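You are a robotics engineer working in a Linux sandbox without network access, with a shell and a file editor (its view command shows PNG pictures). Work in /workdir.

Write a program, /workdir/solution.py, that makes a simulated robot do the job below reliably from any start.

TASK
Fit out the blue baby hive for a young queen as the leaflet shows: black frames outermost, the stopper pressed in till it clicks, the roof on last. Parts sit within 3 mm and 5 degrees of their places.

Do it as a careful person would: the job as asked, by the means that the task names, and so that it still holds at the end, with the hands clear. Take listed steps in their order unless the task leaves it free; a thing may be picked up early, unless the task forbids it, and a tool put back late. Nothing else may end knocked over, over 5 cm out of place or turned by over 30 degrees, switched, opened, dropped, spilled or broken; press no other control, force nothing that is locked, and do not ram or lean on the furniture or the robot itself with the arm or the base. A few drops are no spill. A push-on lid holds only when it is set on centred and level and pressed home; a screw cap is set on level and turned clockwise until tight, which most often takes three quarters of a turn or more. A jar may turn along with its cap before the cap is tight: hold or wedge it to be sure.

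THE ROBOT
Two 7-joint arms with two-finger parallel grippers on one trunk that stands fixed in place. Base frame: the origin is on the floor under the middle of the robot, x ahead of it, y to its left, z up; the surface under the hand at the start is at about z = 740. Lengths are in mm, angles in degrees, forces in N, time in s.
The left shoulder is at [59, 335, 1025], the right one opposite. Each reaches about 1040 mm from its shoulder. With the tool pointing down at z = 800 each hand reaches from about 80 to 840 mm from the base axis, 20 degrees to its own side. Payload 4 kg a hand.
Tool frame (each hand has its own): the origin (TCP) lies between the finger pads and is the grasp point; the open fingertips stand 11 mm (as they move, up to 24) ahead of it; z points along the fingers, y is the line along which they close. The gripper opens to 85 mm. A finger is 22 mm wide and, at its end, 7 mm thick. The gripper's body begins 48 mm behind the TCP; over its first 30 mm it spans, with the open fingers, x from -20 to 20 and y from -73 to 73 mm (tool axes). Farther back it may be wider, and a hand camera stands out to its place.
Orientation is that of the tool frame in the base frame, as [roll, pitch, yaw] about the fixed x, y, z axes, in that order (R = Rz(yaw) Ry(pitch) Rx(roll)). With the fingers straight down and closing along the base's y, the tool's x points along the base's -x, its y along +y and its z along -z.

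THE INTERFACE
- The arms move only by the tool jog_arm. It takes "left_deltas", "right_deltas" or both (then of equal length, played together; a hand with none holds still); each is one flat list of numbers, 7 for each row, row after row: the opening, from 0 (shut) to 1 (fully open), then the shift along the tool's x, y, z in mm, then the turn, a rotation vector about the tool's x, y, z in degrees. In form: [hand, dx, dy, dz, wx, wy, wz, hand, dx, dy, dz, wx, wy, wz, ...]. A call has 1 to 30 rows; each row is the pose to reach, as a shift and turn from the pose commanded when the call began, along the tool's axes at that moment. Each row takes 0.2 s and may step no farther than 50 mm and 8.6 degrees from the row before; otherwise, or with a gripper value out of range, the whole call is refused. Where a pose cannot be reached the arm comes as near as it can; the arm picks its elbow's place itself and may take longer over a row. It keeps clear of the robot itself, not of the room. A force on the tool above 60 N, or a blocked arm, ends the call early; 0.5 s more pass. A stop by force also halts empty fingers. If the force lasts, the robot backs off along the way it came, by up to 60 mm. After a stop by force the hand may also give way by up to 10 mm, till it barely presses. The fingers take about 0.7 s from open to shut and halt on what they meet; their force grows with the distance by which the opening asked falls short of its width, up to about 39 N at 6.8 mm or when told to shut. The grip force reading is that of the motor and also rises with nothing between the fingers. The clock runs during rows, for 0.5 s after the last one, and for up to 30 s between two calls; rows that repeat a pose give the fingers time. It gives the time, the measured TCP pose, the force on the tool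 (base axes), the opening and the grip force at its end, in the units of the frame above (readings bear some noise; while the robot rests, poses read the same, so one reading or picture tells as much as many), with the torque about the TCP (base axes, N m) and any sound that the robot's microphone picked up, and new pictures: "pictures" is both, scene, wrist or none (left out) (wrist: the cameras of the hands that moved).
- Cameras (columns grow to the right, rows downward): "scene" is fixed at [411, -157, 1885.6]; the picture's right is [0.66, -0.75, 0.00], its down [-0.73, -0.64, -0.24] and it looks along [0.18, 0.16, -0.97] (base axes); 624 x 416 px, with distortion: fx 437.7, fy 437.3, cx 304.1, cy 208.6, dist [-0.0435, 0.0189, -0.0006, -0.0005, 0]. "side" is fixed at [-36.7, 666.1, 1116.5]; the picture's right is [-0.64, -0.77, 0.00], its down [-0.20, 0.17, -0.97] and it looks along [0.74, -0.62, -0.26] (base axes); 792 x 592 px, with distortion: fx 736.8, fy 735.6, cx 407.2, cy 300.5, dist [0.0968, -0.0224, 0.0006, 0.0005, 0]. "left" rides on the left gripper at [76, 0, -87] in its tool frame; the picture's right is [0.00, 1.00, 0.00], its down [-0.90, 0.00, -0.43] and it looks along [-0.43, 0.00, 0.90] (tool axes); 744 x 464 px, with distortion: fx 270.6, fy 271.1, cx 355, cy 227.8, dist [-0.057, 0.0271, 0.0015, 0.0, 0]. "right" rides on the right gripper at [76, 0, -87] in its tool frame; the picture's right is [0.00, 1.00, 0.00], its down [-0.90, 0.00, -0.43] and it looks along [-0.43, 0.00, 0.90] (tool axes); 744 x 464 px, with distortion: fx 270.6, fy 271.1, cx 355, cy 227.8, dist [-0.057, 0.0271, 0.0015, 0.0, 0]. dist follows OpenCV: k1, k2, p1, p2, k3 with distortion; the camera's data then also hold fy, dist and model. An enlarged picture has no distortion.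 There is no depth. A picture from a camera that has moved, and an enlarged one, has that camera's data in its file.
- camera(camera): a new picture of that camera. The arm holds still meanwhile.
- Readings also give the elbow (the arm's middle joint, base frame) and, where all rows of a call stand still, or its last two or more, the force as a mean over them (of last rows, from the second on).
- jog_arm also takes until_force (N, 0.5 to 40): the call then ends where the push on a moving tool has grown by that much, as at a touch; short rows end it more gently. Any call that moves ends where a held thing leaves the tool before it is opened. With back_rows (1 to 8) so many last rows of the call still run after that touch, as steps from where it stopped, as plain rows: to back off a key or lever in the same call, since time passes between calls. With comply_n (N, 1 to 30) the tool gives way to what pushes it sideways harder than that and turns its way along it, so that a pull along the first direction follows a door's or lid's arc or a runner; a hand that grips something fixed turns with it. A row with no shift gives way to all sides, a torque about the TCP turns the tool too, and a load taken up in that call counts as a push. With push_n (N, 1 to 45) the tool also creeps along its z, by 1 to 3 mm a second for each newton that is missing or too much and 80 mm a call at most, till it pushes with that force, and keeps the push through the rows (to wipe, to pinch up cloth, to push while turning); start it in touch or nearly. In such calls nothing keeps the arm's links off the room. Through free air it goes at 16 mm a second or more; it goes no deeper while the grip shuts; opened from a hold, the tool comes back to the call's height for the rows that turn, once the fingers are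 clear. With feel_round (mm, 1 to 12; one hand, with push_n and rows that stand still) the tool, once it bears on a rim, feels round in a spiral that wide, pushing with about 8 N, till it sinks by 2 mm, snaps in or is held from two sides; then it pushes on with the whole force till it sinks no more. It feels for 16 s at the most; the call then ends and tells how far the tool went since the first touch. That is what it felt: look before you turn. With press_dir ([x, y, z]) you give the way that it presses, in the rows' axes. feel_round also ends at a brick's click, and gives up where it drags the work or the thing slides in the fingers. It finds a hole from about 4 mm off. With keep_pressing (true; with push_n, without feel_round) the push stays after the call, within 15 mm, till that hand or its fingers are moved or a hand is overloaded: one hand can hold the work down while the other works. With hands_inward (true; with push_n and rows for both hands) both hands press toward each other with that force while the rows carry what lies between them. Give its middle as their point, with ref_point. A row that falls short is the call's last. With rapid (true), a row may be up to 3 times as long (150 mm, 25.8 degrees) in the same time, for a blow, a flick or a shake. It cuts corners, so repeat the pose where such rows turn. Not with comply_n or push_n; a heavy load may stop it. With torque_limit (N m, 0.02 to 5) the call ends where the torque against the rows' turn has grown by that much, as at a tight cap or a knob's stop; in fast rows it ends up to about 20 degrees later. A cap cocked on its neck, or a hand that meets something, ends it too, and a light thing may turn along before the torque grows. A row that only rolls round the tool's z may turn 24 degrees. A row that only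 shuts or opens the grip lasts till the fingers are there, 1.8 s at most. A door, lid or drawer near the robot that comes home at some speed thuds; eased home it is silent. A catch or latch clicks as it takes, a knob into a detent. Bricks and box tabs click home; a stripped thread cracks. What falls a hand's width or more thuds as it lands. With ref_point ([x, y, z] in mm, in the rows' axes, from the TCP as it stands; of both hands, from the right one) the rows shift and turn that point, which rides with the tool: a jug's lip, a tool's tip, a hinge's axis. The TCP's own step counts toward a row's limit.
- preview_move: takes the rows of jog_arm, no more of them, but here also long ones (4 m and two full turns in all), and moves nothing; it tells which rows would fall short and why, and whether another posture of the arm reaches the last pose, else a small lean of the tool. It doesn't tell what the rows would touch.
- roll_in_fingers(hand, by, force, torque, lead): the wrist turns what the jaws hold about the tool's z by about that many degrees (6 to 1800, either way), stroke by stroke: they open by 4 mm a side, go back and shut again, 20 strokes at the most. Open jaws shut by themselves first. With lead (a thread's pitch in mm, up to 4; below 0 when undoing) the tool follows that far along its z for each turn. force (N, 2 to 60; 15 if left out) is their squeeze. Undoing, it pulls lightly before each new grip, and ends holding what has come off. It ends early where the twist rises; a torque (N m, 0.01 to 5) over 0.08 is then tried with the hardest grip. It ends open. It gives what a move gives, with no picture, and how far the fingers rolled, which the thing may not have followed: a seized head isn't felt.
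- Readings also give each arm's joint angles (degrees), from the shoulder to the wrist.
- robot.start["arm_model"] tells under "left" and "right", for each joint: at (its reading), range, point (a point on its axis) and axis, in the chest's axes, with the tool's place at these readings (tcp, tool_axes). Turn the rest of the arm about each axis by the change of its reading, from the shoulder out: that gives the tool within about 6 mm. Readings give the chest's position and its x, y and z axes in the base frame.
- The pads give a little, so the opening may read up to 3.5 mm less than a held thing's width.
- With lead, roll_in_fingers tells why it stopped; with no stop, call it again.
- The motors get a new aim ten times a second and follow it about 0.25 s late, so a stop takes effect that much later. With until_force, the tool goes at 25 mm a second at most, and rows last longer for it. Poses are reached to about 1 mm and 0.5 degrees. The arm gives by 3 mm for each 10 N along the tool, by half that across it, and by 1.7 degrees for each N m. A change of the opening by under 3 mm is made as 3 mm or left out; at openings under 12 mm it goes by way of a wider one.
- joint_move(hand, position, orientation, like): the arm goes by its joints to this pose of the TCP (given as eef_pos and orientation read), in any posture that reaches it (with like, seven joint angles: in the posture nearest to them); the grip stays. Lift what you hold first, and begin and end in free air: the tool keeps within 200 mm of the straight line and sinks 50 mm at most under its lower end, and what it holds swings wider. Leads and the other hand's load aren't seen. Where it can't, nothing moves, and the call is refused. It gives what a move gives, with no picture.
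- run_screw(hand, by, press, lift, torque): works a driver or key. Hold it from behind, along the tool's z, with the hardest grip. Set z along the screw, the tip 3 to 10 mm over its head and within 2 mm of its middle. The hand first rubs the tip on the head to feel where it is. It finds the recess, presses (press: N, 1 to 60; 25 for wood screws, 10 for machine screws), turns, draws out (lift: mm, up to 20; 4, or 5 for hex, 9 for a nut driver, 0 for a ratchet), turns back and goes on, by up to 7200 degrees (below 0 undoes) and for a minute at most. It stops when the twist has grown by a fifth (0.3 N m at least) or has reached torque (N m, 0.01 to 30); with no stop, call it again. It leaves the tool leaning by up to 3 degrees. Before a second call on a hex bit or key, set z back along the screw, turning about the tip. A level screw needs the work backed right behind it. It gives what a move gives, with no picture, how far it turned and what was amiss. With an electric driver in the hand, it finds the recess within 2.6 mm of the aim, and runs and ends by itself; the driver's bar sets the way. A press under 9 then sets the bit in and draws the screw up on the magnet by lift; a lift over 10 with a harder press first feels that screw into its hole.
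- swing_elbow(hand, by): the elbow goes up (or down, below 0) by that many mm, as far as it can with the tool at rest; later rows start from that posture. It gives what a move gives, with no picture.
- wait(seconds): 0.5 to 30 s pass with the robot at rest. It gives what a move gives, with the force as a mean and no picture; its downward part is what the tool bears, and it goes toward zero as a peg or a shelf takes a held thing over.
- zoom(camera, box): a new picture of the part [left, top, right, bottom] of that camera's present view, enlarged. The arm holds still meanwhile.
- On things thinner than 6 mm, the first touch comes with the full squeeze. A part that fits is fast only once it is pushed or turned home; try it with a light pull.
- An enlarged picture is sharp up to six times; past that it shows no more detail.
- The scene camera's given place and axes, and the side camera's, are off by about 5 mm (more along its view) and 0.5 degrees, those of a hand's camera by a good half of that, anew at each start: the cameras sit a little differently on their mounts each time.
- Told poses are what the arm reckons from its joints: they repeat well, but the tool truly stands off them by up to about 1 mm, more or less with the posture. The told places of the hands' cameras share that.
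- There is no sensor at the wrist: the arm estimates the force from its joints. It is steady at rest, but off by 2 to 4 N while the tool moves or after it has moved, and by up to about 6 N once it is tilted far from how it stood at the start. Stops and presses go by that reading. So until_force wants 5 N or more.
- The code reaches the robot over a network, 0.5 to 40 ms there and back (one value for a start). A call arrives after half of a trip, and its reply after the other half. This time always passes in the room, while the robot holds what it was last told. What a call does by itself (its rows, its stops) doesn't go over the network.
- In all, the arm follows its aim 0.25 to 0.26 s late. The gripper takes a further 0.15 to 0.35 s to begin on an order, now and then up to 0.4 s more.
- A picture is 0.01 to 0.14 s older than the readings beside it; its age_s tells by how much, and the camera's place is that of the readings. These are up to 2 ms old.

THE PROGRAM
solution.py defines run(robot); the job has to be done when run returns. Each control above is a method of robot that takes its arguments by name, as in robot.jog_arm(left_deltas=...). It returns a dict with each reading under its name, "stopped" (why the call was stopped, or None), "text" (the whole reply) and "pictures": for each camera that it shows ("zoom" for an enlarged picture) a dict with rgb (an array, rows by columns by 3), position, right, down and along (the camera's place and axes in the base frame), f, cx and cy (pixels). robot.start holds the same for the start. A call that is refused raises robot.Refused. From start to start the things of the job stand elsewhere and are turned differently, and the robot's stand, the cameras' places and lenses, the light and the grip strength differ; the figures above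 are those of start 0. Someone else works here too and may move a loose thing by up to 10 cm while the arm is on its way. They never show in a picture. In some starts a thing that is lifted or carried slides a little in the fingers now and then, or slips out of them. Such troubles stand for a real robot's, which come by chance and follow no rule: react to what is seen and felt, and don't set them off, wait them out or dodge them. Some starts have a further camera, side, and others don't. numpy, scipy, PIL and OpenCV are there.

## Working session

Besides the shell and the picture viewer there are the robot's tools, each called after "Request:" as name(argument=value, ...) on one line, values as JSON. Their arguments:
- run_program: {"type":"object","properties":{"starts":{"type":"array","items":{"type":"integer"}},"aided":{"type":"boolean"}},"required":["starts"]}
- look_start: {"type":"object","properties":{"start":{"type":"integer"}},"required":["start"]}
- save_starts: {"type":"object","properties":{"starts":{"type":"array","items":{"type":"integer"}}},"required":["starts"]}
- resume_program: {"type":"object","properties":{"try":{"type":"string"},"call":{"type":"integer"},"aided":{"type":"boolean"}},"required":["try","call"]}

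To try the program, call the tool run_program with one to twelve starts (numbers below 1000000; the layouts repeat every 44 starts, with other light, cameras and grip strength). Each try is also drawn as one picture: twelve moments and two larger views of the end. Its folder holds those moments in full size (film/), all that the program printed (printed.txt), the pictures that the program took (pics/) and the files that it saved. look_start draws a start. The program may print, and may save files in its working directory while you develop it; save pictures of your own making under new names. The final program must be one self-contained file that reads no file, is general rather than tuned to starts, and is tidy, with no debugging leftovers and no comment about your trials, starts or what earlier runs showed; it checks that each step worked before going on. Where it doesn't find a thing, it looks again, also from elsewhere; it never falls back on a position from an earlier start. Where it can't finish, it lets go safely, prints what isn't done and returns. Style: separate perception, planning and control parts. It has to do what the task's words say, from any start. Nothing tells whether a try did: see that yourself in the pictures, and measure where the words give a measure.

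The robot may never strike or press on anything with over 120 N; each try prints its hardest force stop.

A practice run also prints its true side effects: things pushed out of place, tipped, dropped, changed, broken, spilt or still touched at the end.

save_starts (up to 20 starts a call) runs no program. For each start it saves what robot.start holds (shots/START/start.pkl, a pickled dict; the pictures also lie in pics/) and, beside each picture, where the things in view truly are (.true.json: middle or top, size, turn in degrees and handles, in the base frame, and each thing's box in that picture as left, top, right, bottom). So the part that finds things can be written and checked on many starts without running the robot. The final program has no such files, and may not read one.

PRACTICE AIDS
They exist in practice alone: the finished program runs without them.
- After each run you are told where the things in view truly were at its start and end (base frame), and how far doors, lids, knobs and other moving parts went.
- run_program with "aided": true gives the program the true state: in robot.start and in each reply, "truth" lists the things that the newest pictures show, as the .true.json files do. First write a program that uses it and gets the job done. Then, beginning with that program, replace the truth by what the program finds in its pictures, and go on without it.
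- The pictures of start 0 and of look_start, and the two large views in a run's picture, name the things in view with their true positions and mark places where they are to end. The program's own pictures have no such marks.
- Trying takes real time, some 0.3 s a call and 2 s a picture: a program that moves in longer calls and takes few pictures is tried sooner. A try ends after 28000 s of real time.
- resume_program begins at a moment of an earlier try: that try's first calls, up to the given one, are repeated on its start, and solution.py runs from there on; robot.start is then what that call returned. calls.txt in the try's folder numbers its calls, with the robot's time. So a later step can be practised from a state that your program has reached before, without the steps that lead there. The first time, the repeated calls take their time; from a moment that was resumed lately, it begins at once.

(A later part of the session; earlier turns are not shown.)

View /workdir/m.png

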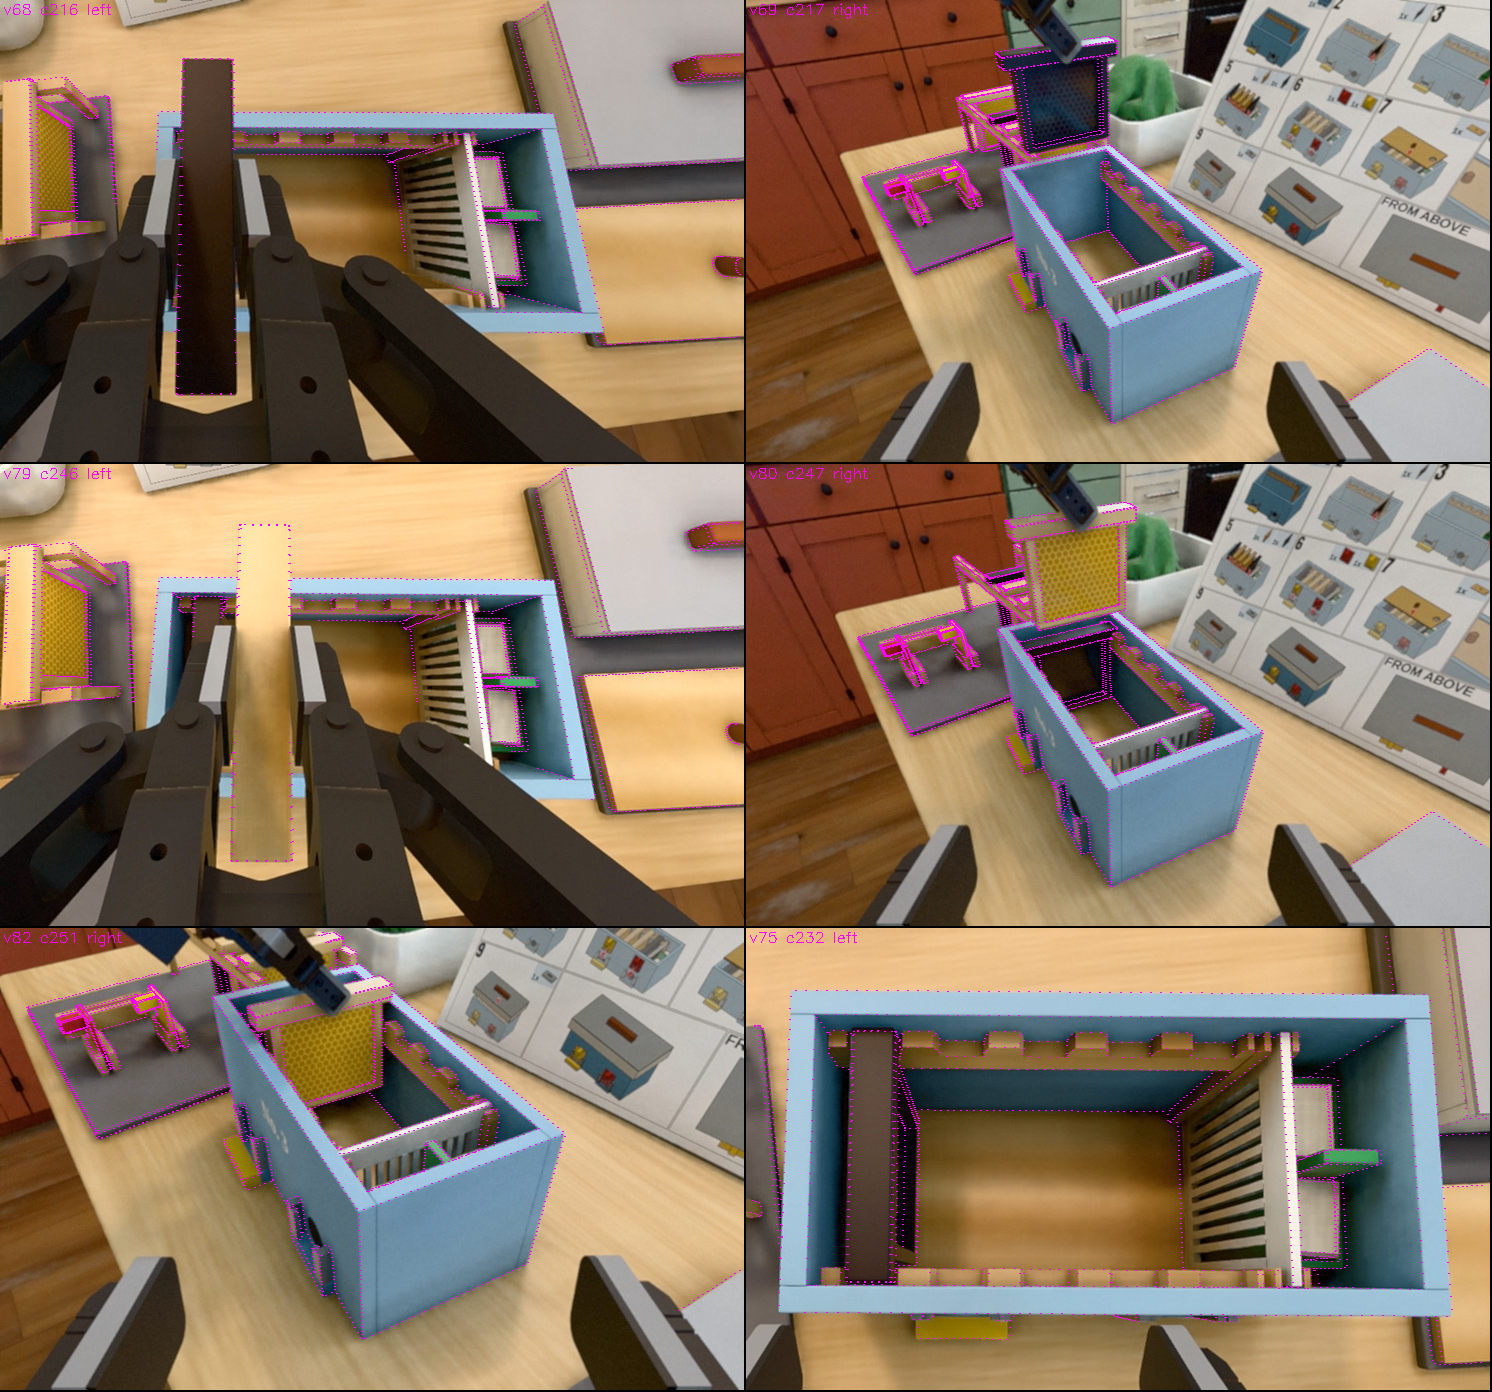

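```bash
cd /workdir; wc -l src/*.py dev/*.py; cat src/a_geom.py src/b_shape.py src/c_kit.py
```

```text
    84 src/a_geom.py
   136 src/b_shape.py
   195 src/c_kit.py
   455 src/d_vision.py
   201 src/e_plan.py
   201 src/f_control.py
   293 src/g_job.py
    72 dev/base.py
    11 dev/build.py
    23 dev/col.py
   132 dev/core.py
    16 dev/f1.py
    11 dev/f2.py
    17 dev/f3.py
    19 dev/f4.py
    15 dev/f5.py
    32 dev/f6.py
    46 dev/hooks.py
    10 dev/k1.py
    18 dev/kin.py
    14 dev/lay.py
    11 dev/lm.py
    32 dev/models.py
    14 dev/mont.py
    20 dev/off.py
     6 dev/ov.py
    21 dev/reach.py
    16 dev/resume.py
    18 dev/show.py
    26 dev/survey.py
    25 dev/t1.py
    17 dev/t2.py
    19 dev/t3.py
     7 dev/t4.py
    11 dev/t5.py
     6 dev/t6.py
     6 dev/t7.py
     9 dev/t8.py
     4 dev/t9.py
    29 dev/trace.py
  2298 total
"""Fits out the baby hive in the order of its leaflet.

Every part is found and measured by fitting its shape to the pictures of the
hand cameras. One hand works while the other watches from the side.
"""
from dataclasses import dataclass
from functools import lru_cache
from itertools import product

import cv2
import numpy as np
from scipy.optimize import least_squares
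from scipy.spatial import ConvexHull
from scipy.spatial.transform import Rotation

# ======================================================================
# Geometry (mm and degrees; poses are 4 x 4 matrices)
# ======================================================================

UP = np.array([0.0, 0.0, 1.0])


def pose(rotation=None, position=(0.0, 0.0, 0.0)):
    matrix = np.eye(4)
    if rotation is not None:
        matrix[:3, :3] = rotation
    matrix[:3, 3] = position
    return matrix


def shift(x=0.0, y=0.0, z=0.0):
    return pose(None, (x, y, z))


def turn(axis, degrees):
    return pose(Rotation.from_euler(axis, degrees, degrees=True).as_matrix())


def upright(x, y, z, yaw):
    return shift(x, y, z) @ turn("z", yaw)


def inv(matrix):
    return pose(matrix[:3, :3].T, -matrix[:3, :3].T @ matrix[:3, 3])


def nearest_rotation(matrix):
    left, _, right = np.linalg.svd(matrix)
    return left @ right


def apply(matrix, points):
    return np.asarray(points, float) @ matrix[:3, :3].T + matrix[:3, 3]


def from_twist(twist):
    """Pose from a shift and a rotation vector."""
    return pose(Rotation.from_rotvec(twist[3:], degrees=True).as_matrix(), twist[:3])


def to_twist(matrix):
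    return np.r_[matrix[:3, 3], Rotation.from_matrix(matrix[:3, :3]).as_rotvec(degrees=True)]


def gap(first, second):
    """Distance and angle between two poses."""
    twist = to_twist(inv(first) @ second)
    return np.linalg.norm(twist[:3]), np.linalg.norm(twist[3:])


def yaw_of(matrix):
    return np.degrees(np.arctan2(matrix[1, 0], matrix[0, 0]))


def lean_of(matrix):
    return np.degrees(np.arccos(np.clip(matrix[2, 2], -1.0, 1.0)))


def wrap(degrees, period=360.0):
    return (degrees + period / 2) % period - period / 2


def unit(vectors):
    return vectors / np.maximum(np.linalg.norm(vectors, axis=-1, keepdims=True), 1e-9)


# ======================================================================
# Shapes: unions of convex solids
# ======================================================================

@dataclass
class Solid:
    corners: np.ndarray
    colour: str = ""


def block(xs, ys, zs, colour="", bevel=0.0):
    """A box, with all its edges bevelled on request."""
    corners = np.array(list(product(xs, ys, zs)), float)
    if bevel:
        inward = np.sign(corners.mean(0) - corners) * bevel
        corners = np.concatenate([corners + inward * (1 - axis) for axis in np.eye(3)])
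    return Solid(corners, colour)


def stack(levels, colour=""):
    """The hull of level rectangles, each given as (xs, ys, z)."""
    corners = [(x, y, z) for xs, ys, z in levels for x in xs for y in ys]
    return Solid(np.array(corners, float), colour)


def ring(radius, z, x=0.0, sides=32):
    angles = np.arange(sides) * 2 * np.pi / sides
    return np.c_[x + radius * np.cos(angles), radius * np.sin(angles), np.full(sides, z)]


def turned(profile, colour=""):
    """A round solid from pairs of radius and height."""
    return Solid(np.concatenate([ring(radius, z) for radius, z in profile]), colour)


def both(half):
    return (-half, half)


def mirrored(side, *values):
    return tuple(side * value for value in values)


class Shape:
    """Solids, with points sampled along their edges and on their faces."""

    def __init__(self, solids, lines=(), spacing=3.0):
        self.solids = solids
        self.hulls = [ConvexHull(solid.corners) for solid in solids]
        planes = [np.unique(hull.equations.round(5), axis=0) for hull in self.hulls]
        self.first_plane = np.cumsum([0] + [len(group) for group in planes[:-1]])
        self.planes = np.concatenate(planes).astype(np.float32)
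        self.corners = np.concatenate([solid.corners for solid in solids])
        self.low, self.high = self.corners.min(0), self.corners.max(0)
        self.centre = (self.low + self.high) / 2
        self.radius = np.linalg.norm(self.high - self.centre)
        self.box = np.array(list(product(*zip(self.low, self.high))))
        self.spacing = spacing
        self._sample_edges(lines)
        self._sample_faces()

    def distance(self, points):
        """Distance of points from the shape: negative inside, too small off corners."""
        heights = np.asarray(points, np.float32) @ self.planes[:, :3].T + self.planes[:, 3]
        return np.maximum.reduceat(heights, self.first_plane, axis=1).min(1)

    def hides(self, points, eye, skin=0.15):
        """Which of the points the shape hides from the eye."""
        rays = eye - points
        share = np.clip(((self.centre - points) * rays).sum(1) / (rays * rays).sum(1), 0, 1)
        near = np.linalg.norm(points + share[:, None] * rays - self.centre, axis=1) < self.radius
        hidden = np.zeros(len(points), bool)
        if near.any():
            normals, offsets = self.planes[:, :3], self.planes[:, 3] + np.float32(skin)
            start = points[near].astype(np.float32) @ normals.T + offsets
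            end = normals @ eye.astype(np.float32) + offsets
            with np.errstate(divide="ignore", invalid="ignore"):
                crossing = start / (start - end)
            enter = np.where(start > 0, np.where(end > 0, 2, crossing), 0)
            leave = np.where((end > 0) & (start <= 0), crossing, 1)
            hidden[near] = (np.maximum.reduceat(enter, self.first_plane, axis=1)
                            < np.minimum.reduceat(leave, self.first_plane, axis=1)).any(1)
        return hidden

    def _along(self, first, second):
        count = max(1, round(np.linalg.norm(second - first) / self.spacing))
        return first + ((np.arange(count) + 0.5) / count)[:, None] * (second - first)

    def _sample_edges(self, lines):
        rows, colours = [], []
        for solid, hull in zip(self.solids, self.hulls):
            for face, neighbours in enumerate(hull.neighbors):
                for corner, other in enumerate(neighbours):
                    normals = hull.equations[[face, other], :3]
                    if other < face or normals[0] @ normals[1] > 0.9995:
                        continue
                    first, second = solid.corners[np.delete(hull.simplices[face], corner)]
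                    for point in self._along(first, second):
                        rows.append((point, unit(second - first), *normals))
                        colours.append(solid.colour)
        points, _, first, second = np.array(rows).transpose(1, 0, 2)
        cosine = (first * second).sum(1, keepdims=True)
        into_first, into_second = unit(cosine * first - second), unit(cosine * second - first)
        first_covered, second_covered, buried = (
            self.distance(points + 0.3 * way) < 0
            for way in (first + into_first, second + into_second, first + second))
        convex = ~(first_covered | second_covered | buried)
        concave = buried & (first_covered ^ second_covered)
        kept = np.flatnonzero(convex | concave)
        rows, colours = [rows[i] for i in kept], [colours[i] for i in kept]
        concave = list(concave[kept])
        for line in lines:
            for first, second in zip(line[:-1], line[1:]):
                for point in self._along(first, second):
                    rows.append((point, unit(second - first), UP, UP))
                    colours.append("")
                    concave.append(True)
        self.edge, self.tangent, self.first, self.second = np.array(rows).transpose(1, 0, 2)
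        self.edge_colour, self.concave = np.array(colours), np.array(concave)
        self.drawn = np.arange(len(rows)) >= len(kept)
        self.sharp = (self.first * self.second).sum(1) < 0.85

    def _sample_faces(self, count=400):
        triangles = np.concatenate([s.corners[h.simplices] for s, h in zip(self.solids, self.hulls)])
        normals = np.concatenate([hull.equations[:, :3] for hull in self.hulls])
        colours = np.repeat([s.colour for s in self.solids], [len(h.simplices) for h in self.hulls])
        sides = triangles[:, 1:] - triangles[:, :1]
        areas = np.linalg.norm(np.cross(sides[:, 0], sides[:, 1]), axis=1)
        random = np.random.default_rng(0)
        picks = random.choice(len(areas), count, p=areas / areas.sum())
        points = (random.dirichlet(np.ones(3), count)[:, :, None] * triangles[picks]).sum(1)
        free = self.distance(points + 0.3 * normals[picks]) > 0
        self.face, self.face_colour = points[free], colours[picks][free]
        self.core = (points - 1.5 * normals[picks])[free]


# ======================================================================
# The kit and the gripper. Each part's origin is the middle of its foot;
# the hive's x runs to the right along its front wall, its y to the back.
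# ======================================================================

TABLE_Z = 740.0
BOARD_THICKNESS = 8.0
RIM_Z = 115.0
ROOF_Z = 100.0
NOTCH_X = (-95.0, -59.0, -23.0, 13.0, 49.0)
GUIDE_X = 59.0
FEED_HOLE_X = 94.0
RACK_X = (-100.0, -50.0, 0.0, 50.0, 100.0)
RACK_Y = 78.0


def hive_shape():
    solids = [block(both(116), both(53), (0, 10))]
    gaps = [-116.0] + [x + half for x in NOTCH_X for half in both(9.7)] + [65.0]
    posts = ((65.0, 71.7), (76.7, 83.5))
    for side in (-1, 1):
        rail = mirrored(side, 46, 53)
        solids += [block(both(126), mirrored(side, 53, 63), (0, RIM_Z), "blue"),
                   block(mirrored(side, 116, 126), both(53), (0, RIM_Z), "blue"),
                   block((-116, 65), rail, (83, 95)),
                   block((83.5, 116), mirrored(side, 45, 53), (10, 60))]
        teeth = [(xs, 95, 103) for xs in zip(gaps[::2], gaps[1::2])]
        for (left, right), foot, top in teeth + [(xs, 10, 104) for xs in posts]:
            solids.append(stack([((left, right), rail, foot), ((left, right), rail, 99),
                                 ((left + 2, right - 2), rail, top)]))
    for x in both(GUIDE_X):
        solids.append(block((x - 27, x + 27), (-71.6, -63), (0, 11)))
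        for side in (-1, 1):
            solids += [block((x + side * 21, x + side * 27), (-71.6, -63), (11, 41.5)),
                       block((x + side * 16, x + side * 21), (-71.6, -68), (11, 39.5))]
    solids.append(block((-GUIDE_X - 27, -GUIDE_X + 27), (-85, -71.6), (0, 11), "yellow"))
    return Shape(solids, spacing=4.0)


def comb_board_shape():
    solids = [block(both(140), both(145), (0, BOARD_THICKNESS), "black", bevel=1.5)]
    for side in (-1, 1):
        rail = (RACK_Y + side * 46, RACK_Y + side * 54)
        solids.append(block(both(130), rail, (81, 93.5), "wood"))
        solids += [block(mirrored(end, 122, 130), rail, (8, 81), "wood") for end in (-1, 1)]
        solids.append(block((-45 + side * 2.5, -45 + side * 8.5), (-120, -40), (8, 28), "wood"))
        solids += [block((5, 51), (y + side * 2.5, y + side * 8.5), (8, 26), "wood")
                   for y in (-34, -104)]
    return Shape(solids, spacing=4.0)


def frame_shape(colour, sheet):
    return Shape([block(both(9), both(52), (75, 85), colour, bevel=0.6),
                  block(both(9), (-42.4, -36.4), (0, 75), colour),
                  block(both(9), (36.4, 42.4), (0, 75), colour),
                  block(both(9), both(36.4), (0, 6), colour),
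                  block(both(sheet), both(36.4), (6, 75))])


def feeder_shape():
    solids = [block(both(12), both(41), (0, 3), "green"),
              block(both(12), both(3), (3, 70), "green"),
              block(both(11.2), both(3), (70, 96), "green", bevel=0.6)]
    for side in (-1, 1):
        solids += [block(mirrored(side, 12, 15), both(44), (0, 70), "green"),
                   block(both(12), mirrored(side, 41, 44), (0, 70), "green")]
    return Shape(solids, spacing=2.5)


def fondant_shape():
    inner, outer = (both(9), both(16)), (both(10.5), both(17.5))
    levels = [(*inner, 0), (*outer, 1.5), (*outer, 70.5), (*inner, 72)]
    return Shape([stack(levels, "cream")], spacing=2.0)


def slide_shape(colour):
    return Shape([block(both(20), both(2), (0, 52), colour),
                  block(both(6), (-24, -1), (40, 52), colour, bevel=1.0)], spacing=1.5)


def cover_shape():
    hole = ring(11.8, 6, FEED_HOLE_X)
    return Shape([block(both(115), both(52), (0, 6), "wood"),
                  turned([(8, 6), (8, 20.5), (6.5, 22)], "brown")],
                 lines=[np.r_[hole, hole[:1]]])


def roof_shape():
    solids = [block(both(136), both(73), (34, 40), "grey"),
              block(both(50), both(9), (39, 58), "brown", bevel=1.8)]
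    for side in (-1, 1):
        solids += [block(both(135.6), mirrored(side, 64.6, 72.6), (0, 34), "grey"),
                   block(mirrored(side, 127.6, 135.6), both(64.6), (0, 34), "grey")]
    return Shape(solids, spacing=4.0)


HIVE = hive_shape()
COMB_BOARD = comb_board_shape()
EXCLUDER = Shape([block(both(2), both(52), (0, 88)), block(both(2), both(52), (88, 96), "white")])
FEEDER = feeder_shape()
FONDANT = fondant_shape()
COMB_FRAME = frame_shape("wood", 7.5)
BLACK_FRAME = frame_shape("black", 1.5)
ENTRANCE_SLIDE = slide_shape("yellow")
VENT_SLIDE = slide_shape("red")
COVER = cover_shape()
STOPPER = Shape([turned([(10.5, 0), (11.6, 1.2), (11.6, 6)], "orange"),
                 turned([(16, 6), (16, 16.5), (14.5, 18)], "orange")], spacing=2.0)
ROOF = roof_shape()

RACK = [(x, RACK_Y, 18.0) for x in RACK_X]
SLIDE_SLOTS = [(28.0, y, BOARD_THICKNESS) for y in (-34.0, -104.0)]
HOLDERS = {COMB_FRAME: RACK, BLACK_FRAME: RACK, EXCLUDER: [(-45.0, -80.0, BOARD_THICKNESS)],
           ENTRANCE_SLIDE: SLIDE_SLOTS, VENT_SLIDE: SLIDE_SLOTS}


def finger_reach(width):
    """How far the fingertips stand ahead of the TCP at an opening."""
    return 24.0 - 13.0 * (max(width - 10.0, 0.0) / 75.0) ** 2


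@lru_cache(maxsize=None)
def gripper_shape(width):
    """The gripper and the wrist behind it, in the tool frame."""
    pad, tip = width / 2, finger_reach(width)
    solids = [turned([(38, -72), (45, -150), (45, -330)]),
              block((60, 100), both(22), (-135, -104)),
              block((-55, -20), both(32), (-124, -87))]
    for side in (-1, 1):
        solids += [
            block(both(11), mirrored(side, pad, pad + 7), (tip - 37.5, tip)),
            block(both(7.5), mirrored(side, pad + 7, pad + 13.5), (tip - 40, tip - 6)),
            stack([(both(19.5), mirrored(side, pad + 1, pad + 14), tip - 38),
                   (both(19.5), mirrored(side, 5, 20), -78)]),
            stack([(both(14), mirrored(side, pad + 14, pad + 30), tip - 43),
                   (both(14), mirrored(side, pad + 14, pad + 34), tip - 51),
                   (both(14), mirrored(side, 40, 66 + width / 12), -60),
                   (both(14), mirrored(side, 25, 66 + width / 12), -80)])]
    return Shape(solids)


@dataclass(eq=False)
class Thing:
    """A shape at a pose. It looks the same when turned about its z by the symmetry."""
    name: str
    shape: Shape
    pose: np.ndarray = None
    symmetry: float = 360.0

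    def points(self, local):
        return apply(self.pose, local)

    def middle(self):
        return self.points(self.shape.centre)

    def box(self, margin=0.0):
        return self.points(self.shape.box + margin * np.sign(self.shape.box - self.shape.centre))

    def at(self, new_pose):
        return Thing(self.name, self.shape, new_pose, self.symmetry)

    def face(self, yaw):
        """Of its poses that look the same, takes the one nearest to a yaw."""
        rest = wrap(yaw - yaw_of(self.pose))
        self.pose = self.pose @ turn("z", rest - wrap(rest, self.symmetry))


def depth_of_points(points, shape, margin=25.0):
    """The least distance of points from a shape, up to the margin."""
    near = points[((points > shape.low - margin) & (points < shape.high + margin)).all(1)]
    return min(margin, shape.distance(near).min()) if len(near) else margin


def clearance(thing, others):
    """The least distance between a thing and others; negative where they overlap."""
    least = 25.0
    for other in others:
        if other is not thing:
            into_other = inv(other.pose) @ thing.pose
            least = min(least, depth_of_points(apply(into_other, thing.shape.edge), other.shape),
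                        depth_of_points(apply(inv(into_other), other.shape.edge), thing.shape))
    return least


def overlaps(thing, others):
    """Whether a good part of a thing lies within another one."""
    core = thing.points(thing.shape.core)
    return any((other.shape.distance(apply(inv(other.pose), core)) < 0).mean() > 0.2
               for other in others)


def lowest(thing):
    return thing.points(thing.shape.corners)[:, 2].min()
```

```bash
cd /workdir; cat src/d_vision.py
```

```text
# ======================================================================
# Perception
# ======================================================================

# Ranges of log(red / green), log(blue / green) and brightness.
COLOURS = {
    "blue": ((-1.4, -0.12), (0.05, 0.8), (15, 255)),
    "green": ((-2.5, -0.35), (-2.0, -0.1), (15, 255)),
    "red": ((0.7, 3.0), (-1.1, 0.4), (35, 255)),
    "orange": ((0.42, 1.1), (-3.0, -0.6), (45, 255)),
    "yellow": ((0.0, 0.4), (-3.0, -0.85), (45, 255)),
    "brown": ((0.3, 1.2), (-1.4, -0.05), (20, 220)),
    "wood": ((0.08, 0.55), (-1.5, -0.25), (45, 255)),
    "cream": ((-0.1, 0.2), (-0.6, 0.04), (60, 255)),
    "white": ((-0.16, 0.12), (-0.2, 0.12), (80, 255)),
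    "grey": ((-0.14, 0.16), (-0.16, 0.16), (55, 255)),
    "black": ((-0.3, 0.42), (-0.35, 0.45), (0, 100)),
}

# How far a pose may be off, along and about the thing's x, y and z.
STANDING = (4.0, 4.0, 1.0, 1.5, 1.5, 4.0)
ROUGHLY = (4.0, 4.0, 4.0, 1.0, 1.0, 4.0)
SETTLED = (2.0, 2.0, 2.5, 1.5, 1.5, 2.0)
NUDGED = (1.5, 1.5, 0.5, 0.15, 0.15, 0.7)
SHOVED = (8.0, 8.0, 0.5, 0.15, 0.15, 4.0)


def colour_match(rgb, colour):
    """How well pixels fit a named colour, from 0 to 1."""
    logs = np.log(np.asarray(rgb, np.float32) + 8)
    values = (logs[..., 0] - logs[..., 1], logs[..., 2] - logs[..., 1], rgb.max(-1))
    miss = sum((np.maximum(np.maximum(low - value, value - high), 0) / scale) ** 2
               for value, (low, high), scale in zip(values, COLOURS[colour], (0.07, 0.1, 25)))
    return np.exp(-miss)


def camera_pose(picture):
    axes = np.c_[picture["right"], picture["down"], picture["along"]]
    return pose(nearest_rotation(axes), picture["position"])


class View:
    """An undistorted picture, its camera's pose, and the grippers as they stood."""

    def __init__(self, picture, correction, grippers):
        self.image = picture["rgb"].astype(np.float32)
        self.size = np.array(self.image.shape[1::-1])
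        self.told = camera_pose(picture)
        self.pose = self.told @ correction
        self.focal = picture["f"]
        self.principal = np.array([picture["cx"], picture["cy"]])
        self.grippers = grippers

    @property
    def eye(self):
        return self.pose[:3, 3]

    def pixels(self, local):
        return local[..., :2] / np.maximum(local[..., 2:], 1.0) * self.focal + self.principal

    def project(self, points):
        return self.pixels(apply(inv(self.pose), points))

    def sample(self, pixels):
        return cv2.remap(self.image, pixels.astype(np.float32), None, cv2.INTER_LINEAR,
                         borderMode=cv2.BORDER_REPLICATE)

    def sees(self, points, things):
        """Which points lie in the picture with none of the things before them."""
        local = apply(inv(self.pose), points)
        pixels = self.pixels(local)
        seen = (local[:, 2] > 20) & (pixels > 4).all(1) & (pixels < self.size - 5).all(1)
        for thing in list(things) + self.grippers:
            index, back = np.flatnonzero(seen), inv(thing.pose)
            skin = -1.0 if thing in self.grippers else 0.15
            seen[index] = ~thing.shape.hides(apply(back, points[index]), apply(back, self.eye), skin)
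        return seen


class Outline:
    """The edges of one thing that one view should show."""

    def __init__(self, view, thing, others, most=700):
        self.view, self.thing = view, thing
        shape = thing.shape
        rays = unit(apply(inv(thing.pose), view.eye) - shape.edge)
        first, second = (rays * shape.first).sum(1), (rays * shape.second).sum(1)
        border = (first * second < 0) & ~shape.concave
        crease = (np.minimum(first, second) > 0.08) & shape.sharp & ~shape.concave
        across = abs((rays * shape.tangent).sum(1)) < 0.97
        index = np.flatnonzero((border | crease | shape.concave) & across)
        blockers = [thing] + [other for other in others if other is not thing]
        index = index[view.sees(thing.points(shape.edge[index]), blockers)]
        self.length = len(index) * shape.spacing
        if len(index) > most:
            index = index[np.linspace(0, len(index) - 1, most).astype(int)]
        self.points, self.tangents = shape.edge[index], shape.tangent[index]
        self.outward = unit(shape.first + shape.second)[index]
        self.colours = np.where(border[index], shape.edge_colour[index], "")
        bevel = (shape.first * shape.second).sum(1) > 0.5
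        weights = np.where(shape.concave | bevel, 0.25, 0.6)
        self.weights = np.where(border | shape.drawn, 1.0, weights)[index]

    def linearise(self):
        """Projects the points; finds how they move along their normals in the picture."""
        view = self.view
        to_camera = inv(view.pose) @ self.thing.pose
        local = apply(to_camera, self.points)
        self.pixels = view.pixels(local)
        along = unit(view.pixels(apply(to_camera, self.points + 0.1 * self.tangents)) - self.pixels)
        normals = along[:, ::-1] * (-1, 1)
        outward = view.pixels(apply(to_camera, self.points + 0.1 * self.outward)) - self.pixels
        self.normals = normals * np.where((normals * outward).sum(1) < 0, -1, 1)[:, None]
        depth = local[:, 2:]
        slope = np.c_[self.normals, -(self.normals * local[:, :2]).sum(1, keepdims=True) / depth]
        slope *= view.focal / depth
        own = slope @ to_camera[:3, :3]
        arms = self.points - self.thing.shape.centre
        self.jacobian = np.c_[own, np.radians(np.cross(arms, own))]
        self.scale = view.focal / np.median(depth)

    def scan(self, reach):
        """Strength and exact offset of the picture's edges within reach pixels of each point."""
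        offsets = np.arange(-reach - 4, reach + 5.0)
        line = self.pixels[:, None] + offsets[:, None] * self.normals[:, None]
        along = self.normals[:, None, ::-1] * (-1, 1)
        profile = sum(self.view.sample(line + step * along) for step in (-2.4, -1.2, 0, 1.2, 2.4)) / 5
        slope = np.linalg.norm(profile[:, 4:-2] - profile[:, 2:-4], axis=2)
        before, here, after = slope[:, :-2], slope[:, 1:-1], slope[:, 2:]
        contrast = here / (profile[:, 4:-4].mean(2) + 45)
        strength = np.where((here >= before) & (here > after), contrast ** 2 / (contrast ** 2 + 0.008), 0)
        for colour in set(self.colours) - {""}:
            rows = self.colours == colour
            strength[rows] *= 0.35 + 0.65 * colour_match(profile[rows, 1:-7], colour)
        exact = 0.5 * (before - after) / np.minimum(before - 2 * here + after, -1e-6)
        return strength, offsets[4:-4] + np.clip(exact, -0.5, 0.5)

    def nearest(self, millimetres):
        """Strength and offset of the most likely edge near each point, and the reach used."""
        reach = max(2, round(millimetres * self.scale))
        strength, offsets = self.scan(reach)
        best = (strength * np.exp(-(offsets / reach) ** 2)).argmax(1)
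        rows = np.arange(len(best))
        return strength[rows, best], offsets[rows, best], reach


def outlines(views, thing, others, most=700):
    found = [Outline(view, thing, others, most) for view in views]
    return [outline for outline in found if len(outline.points) >= 4]


def nudge(thing, twist):
    """Shifts a thing along its own axes and turns it about its middle."""
    middle = shift(*thing.shape.centre)
    thing.pose = thing.pose @ middle @ from_twist(twist) @ inv(middle)


def snap(views, thing, others, spread, crowd=1500):
    """Moves a thing, by up to about twice the spread, to where its edges fit best."""
    spread = np.asarray(spread, float)
    parts = outlines(views, thing, others, most=220)
    if not parts:
        return
    scans = []
    for part in parts:
        part.linearise()
        reach = int(np.clip(2.2 * np.linalg.norm(part.jacobian * spread, axis=1).max(), 4, 110))
        scans.append((part.scan(reach)[0].astype(np.float32), reach))
    total = sum(part.weights.sum() for part in parts)
    random = np.random.default_rng(1)
    tries = random.normal(size=(crowd, 6))
    tries[0] = 0
    extent = max(spread[:3].max(), np.radians(spread[3:].max()) * thing.shape.radius * 0.6)
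    for share in (0.3, 0.2, 0.13, 0.08, 0.05):
        score = -0.006 * (tries ** 2).sum(1)
        for part, (strength, reach) in zip(parts, scans):
            blur = max(0.8, share * extent * part.scale)
            table = cv2.dilate(strength, np.ones((1, 2 * round(blur * 0.7) + 1), np.uint8))
            table = cv2.GaussianBlur(table, (2 * round(2 * blur) + 1, 1), 0.7 * blur)
            table = np.pad(table, ((0, 0), (1, 1)))
            columns = np.rint((tries * spread) @ part.jacobian.T).astype(int) + reach + 1
            score += table[np.arange(len(table)), np.clip(columns, 0, 2 * reach + 2)] @ part.weights / total
        best = tries[np.argsort(-score)[:crowd // 30]]
        tries = np.repeat(best, 30, axis=0) + share * random.normal(size=(30 * len(best), 6))
        tries[::30] = best
    nudge(thing, best[0] * spread)


def refine(views, thing, others, spread):
    """Least squares fit of a thing to the edges close to its own."""
    parts = outlines(views, thing, others)
    prior, moved = 1 / np.square(spread), np.zeros(6)
    for millimetres in (1.5, 1.2, 1.0, 0.8, 0.8):
        normal, gradient = np.diag(prior), -prior * moved
        for part in parts:
            part.linearise()
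            strength, offsets, reach = part.nearest(millimetres)
            weights = 0.6 * part.weights * strength / (1 + (offsets / max(0.7, reach / 3.5)) ** 2) ** 2
            normal += part.jacobian.T @ (part.jacobian * weights[:, None])
            gradient += part.jacobian.T @ (weights * offsets)
        step = np.linalg.solve(normal, gradient)
        moved += step
        nudge(thing, step)


@dataclass
class Evidence:
    """How well a thing's pose is borne out: by edges, by colour, and by how many mm of edge."""
    edges: float
    colour: float
    length: float

    @property
    def score(self):
        return self.edges * (0.25 + 0.75 * self.colour) * min(1.0, self.length / 60)

    def __bool__(self):
        return bool(self.edges > 0.42 and self.colour > 0.5 and self.length > 30)


def evidence(views, thing, others):
    parts = outlines(views, thing, others)
    found = total = 0.0
    for part in parts:
        part.linearise()
        strength, offsets, _ = part.nearest(1.0)
        found += part.weights @ (strength * (abs(offsets) < max(1.1, 0.55 * part.scale)))
        total += part.weights.sum()
    matches = []
    points, colours = thing.points(thing.shape.face), thing.shape.face_colour
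    for view in views:
        seen = view.sees(points, [thing] + [other for other in others if other is not thing])
        for colour in set(colours[seen]) - {""}:
            rgb = view.sample(view.project(points[seen & (colours == colour)])[None])[0]
            matches += list(colour_match(rgb, colour))
    return Evidence(found / max(total, 1e-9), float(np.mean(matches)) if matches else 1.0,
                    sum(part.length for part in parts))


def fit(views, thing, others, *spreads):
    """Fits one thing at its present pose and within each spread round it; keeps the best."""
    start, trials = thing.pose, []
    for spread in (None, *spreads):
        thing.pose = start
        if spread is not None:
            snap(views, thing, others, spread)
            snap(views, thing, others, np.minimum(spread, (1.5, 1.5, 1.5, 2, 2, 2)))
        refine(views, thing, others, spreads[0] if spread is None else spread)
        trials.append((evidence(views, thing, others), thing.pose))
    proof, thing.pose = max(trials, key=lambda trial: trial[0].score)
    return proof


class PlanView:
    """A view redrawn as seen from straight above, true at one height."""

    STEP = 2.0

    def __init__(self, view, height, region):
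        (x0, x1), (y0, y1) = region
        xs, ys = np.arange(x0, x1, self.STEP), np.arange(y0, y1, self.STEP)
        self.grid = np.stack([*np.meshgrid(xs, ys), np.full((len(ys), len(xs)), height)], -1)
        coarse = self.grid[::4, ::4]
        seen = view.sees(coarse.reshape(-1, 3), []).reshape(coarse.shape[:2]).astype(np.float32)
        self.seen = cv2.resize(seen, (len(xs), len(ys)))
        self.image = view.sample(view.project(self.grid))
        level = self.image.mean(2, keepdims=True) + 45
        dx, dy = (cv2.Sobel(self.image, cv2.CV_32F, *order) / level / 4 for order in ((1, 0), (0, 1)))
        xx, yy, xy = (dx * dx).sum(2), (dy * dy).sum(2), (dx * dy).sum(2)
        self.edges = [self.seen * part / (xx + yy + 0.02) for part in (xx - yy, 2 * xy)]

    def correlate(self, image, points, weights):
        cells = np.rint(points[:, :2] / self.STEP).astype(int)
        half = abs(cells).max() + 1
        kernel = np.zeros((2 * half + 1, 2 * half + 1), np.float32)
        np.add.at(kernel, (cells[:, 1] + half, cells[:, 0] + half), weights)
        return cv2.filter2D(image, -1, kernel / len(points), borderType=cv2.BORDER_CONSTANT)


def top_pattern(shape, rest):
    """Edges and face points at the height that shows most of a resting shape from above."""
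    eye = apply(inv(rest), UP * 1e4)
    edge, tangent = apply(rest, shape.edge), shape.tangent @ rest[:3, :3].T
    shown = ~shape.hides(shape.edge, eye, -0.0) | ~shape.hides(apply(inv(rest), edge + UP), eye)
    shown &= shape.sharp & (abs(tangent[:, 2]) < 0.6)
    heights = edge[shown, 2]
    height = max(heights, key=lambda z: (abs(heights - z) < 2).sum() + z / 2)
    shown &= abs(edge[:, 2] - height) < 4
    low, high = edge[shown].min(0), edge[shown].max(0)
    cells = np.random.default_rng(2).uniform(low, high, (1500, 3))
    cells[:, 2] = height - 1
    local = apply(inv(rest), cells)
    inside = (shape.distance(local) < 0) & (shape.distance(apply(inv(rest), cells + 6 * UP)) > 0)
    colours = list(shape.edge_colour[shown])
    return height, edge[shown], tangent[shown], cells[inside], max(set(colours), key=colours.count)


def candidates(view, shape, rest, region, yaw_range, count):
    """Likely poses of a shape that rests as given, shifted and turned within a region."""
    height, edge, tangent, face, colour = top_pattern(shape, rest)
    plan = PlanView(view, height, region)
    coloured = (colour_match(plan.image, colour) * plan.seen).astype(np.float32)
    edges = [cv2.GaussianBlur(part, (0, 0), 0.9) for part in plan.edges]
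    span = np.linalg.norm(edge[:, :2], axis=1).max()
    best, best_yaw = np.zeros(plan.seen.shape), np.zeros(plan.seen.shape)
    for yaw in np.arange(0, yaw_range, min(12.0, np.degrees(4.0 / span))):
        points = apply(turn("z", yaw), edge)
        doubled = 2 * (np.arctan2(tangent[:, 1], tangent[:, 0]) + np.radians(yaw + 90))
        score = (plan.correlate(edges[0], points, np.cos(doubled))
                 + plan.correlate(edges[1], points, np.sin(doubled)))
        score = np.maximum(score + 0.1, 0) * (0.1 + plan.correlate(coloured, apply(turn("z", yaw), face), 1))
        best_yaw[score > best] = yaw
        best = np.maximum(best, score)
    poses = []
    for _ in range(count):
        row, column = np.unravel_index(best.argmax(), best.shape)
        poses.append(upright(*plan.grid[row, column, :2], 0, best_yaw[row, column]) @ rest)
        best[max(row - 4, 0):row + 5, max(column - 4, 0):column + 5] = 0
    return poses


def best_match(views, thing, guesses, others, spread):
    """The pose near one of the guesses that the views bear out best, or None."""
    trials = [thing.at(guess) for guess in guesses]
    others = [other for other in others if other is not thing]
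    scored = [(fit(views, trial, others, spread), trial) for trial in trials]
    for proof, trial in sorted(scored, key=lambda pair: -pair[0].score):
        if proof and not overlaps(trial, others):
            return trial.pose
    return None


def mount_error(sightings, hive):
    """How a hand camera sits off its told place, from the hive as seen in several views.

    A sighting is the camera's told pose and the hive's pose in that camera. Also sets the hive.
    """
    middle, start = shift(*hive.shape.centre), hive.pose

    def hive_pose(values):
        level = upright(*start[:2, 3], TABLE_Z, yaw_of(start))
        return level @ from_twist(values[6:])

    def residuals(values):
        back = inv(hive_pose(values) @ middle)
        misses = [to_twist(back @ told @ from_twist(values[:6]) @ seen @ middle)
                  / (0.6, 0.6, 0.6, 0.2, 0.2, 0.2) for told, seen in sightings]
        return np.r_[np.ravel(misses), values / (2.5, 2.5, 3.5, 0.3, 0.3, 0.3, 50, 50, 0.7, 0.1, 0.1, 20)]

    values = least_squares(residuals, np.zeros(12), loss="soft_l1").x
    hive.pose = hive_pose(values)
    return from_twist(values[:6])


class Scene:
    """The things of the job, and which of them rest on which."""

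    def __init__(self):
        self.hive = Thing("hive", HIVE)
        self.board = Thing("comb board", COMB_BOARD)
        self.excluder = Thing("queen excluder", EXCLUDER, symmetry=180)
        self.feeder = Thing("feeder", FEEDER, symmetry=180)
        self.fondants = [Thing("fondant block", FONDANT, symmetry=180) for _ in range(2)]
        self.black_frames = [Thing("black frame", BLACK_FRAME, symmetry=180) for _ in range(2)]
        self.comb_frames = [Thing("comb frame", COMB_FRAME, symmetry=180) for _ in range(3)]
        self.entrance = Thing("entrance slide", ENTRANCE_SLIDE)
        self.vent = Thing("vent slide", VENT_SLIDE)
        self.cover = Thing("inner cover", COVER)
        self.stopper = Thing("stopper", STOPPER, symmetry=1e-3)
        self.roof = Thing("roof", ROOF, symmetry=180)
        self.inner_parts = [*self.black_frames, *self.comb_frames, self.excluder, self.feeder,
                            *self.fondants, self.entrance, self.vent]
        self.top_parts = [self.roof, self.cover, self.stopper]
        self.seats = {}

    def known(self):
        things = [self.hive, self.board, *self.inner_parts, *self.top_parts]
        return [thing for thing in things if thing.pose is not None]

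    def seat(self, part, base):
        self.seats[part] = base, inv(base.pose) @ part.pose

    def follow(self):
        """Takes the things that rest on others along with them."""
        for part, (base, relative) in self.seats.items():
            part.pose = base.pose @ relative

    def riders(self, base):
        direct = [part for part, (under, _) in self.seats.items() if under is base]
        return direct + [rider for part in direct for rider in self.riders(part)]

    def holders(self, thing):
        """The poses in which the comb board's holders would keep a thing."""
        if self.board.pose is None:
            return []
        return [self.board.pose @ shift(*place) for place in HOLDERS.get(thing.shape, ())]

    def others(self, thing):
        """All known things but this one and those that rest on it."""
        left_out = [thing] + self.riders(thing)
        return [other for other in self.known() if other not in left_out]

    def search(self, views, thing, region, spread=STANDING):
        """Looks for a thing that stands anywhere in a region; tells whether it was found."""
        others = self.others(thing)
        found = best_match(views, thing, self.holders(thing), others, spread)
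        if found is None:
            heights = (0.0,) if thing in (self.hive, self.board) else (BOARD_THICKNESS, 0.0)
            spots = [spot for view in views for spot in candidates(
                view, thing.shape, shift(z=TABLE_Z + heights[0]), region, max(thing.symmetry, 1), 4)]
            flips = (0, 180) if thing.symmetry == 360 else (0,)
            guesses = [spot @ upright(0, 0, height - heights[0], flip)
                       for spot in spots for height in heights for flip in flips]
            found = best_match(views, thing, guesses, others, spread)
        if found is not None:
            thing.pose = found
            self.follow()
        return found is not None

    def confirm(self, views, thing, spread=STANDING):
        """Fits a thing near its known pose; tells whether the last view shows it there."""
        known = thing.pose
        fit(views, thing, self.known(), spread)
        seen = bool(evidence(views[-1:], thing, self.known()))
        if not seen:
            thing.pose = known
        self.follow()
        return seen

    def track(self, views, thing, *spreads, least=0.0):
        """Fits a thing near its known pose, which stays if the views don't bear out a new one."""
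        trial = thing.at(thing.pose)
        proof = fit(views, trial, [other for other in self.known() if other is not thing], *spreads)
        if not proof or proof.score < least:
            return False
        thing.pose = trial.pose
        if thing in self.seats:
            self.seat(thing, self.seats[thing][0])
        self.follow()
        return True

    def register(self, own, watching):
        """Finds the hive in a watching view and, if they show it well, in the working hand's own.

        The two arms reckon a little differently. Returns what takes the watcher's reckoning
        into the worker's, or None if the hive isn't seen.
        """
        if not self.track([watching], self.hive, NUDGED, SHOVED):
            return None
        watched = self.hive.pose
        if evidence(own, self.hive, self.known()).length > 900:
            self.track(own, self.hive, (1.5, 1.5, 1.5, 0.15, 0.15, 0.3), least=0.45)
        return self.hive.pose @ inv(watched)
```

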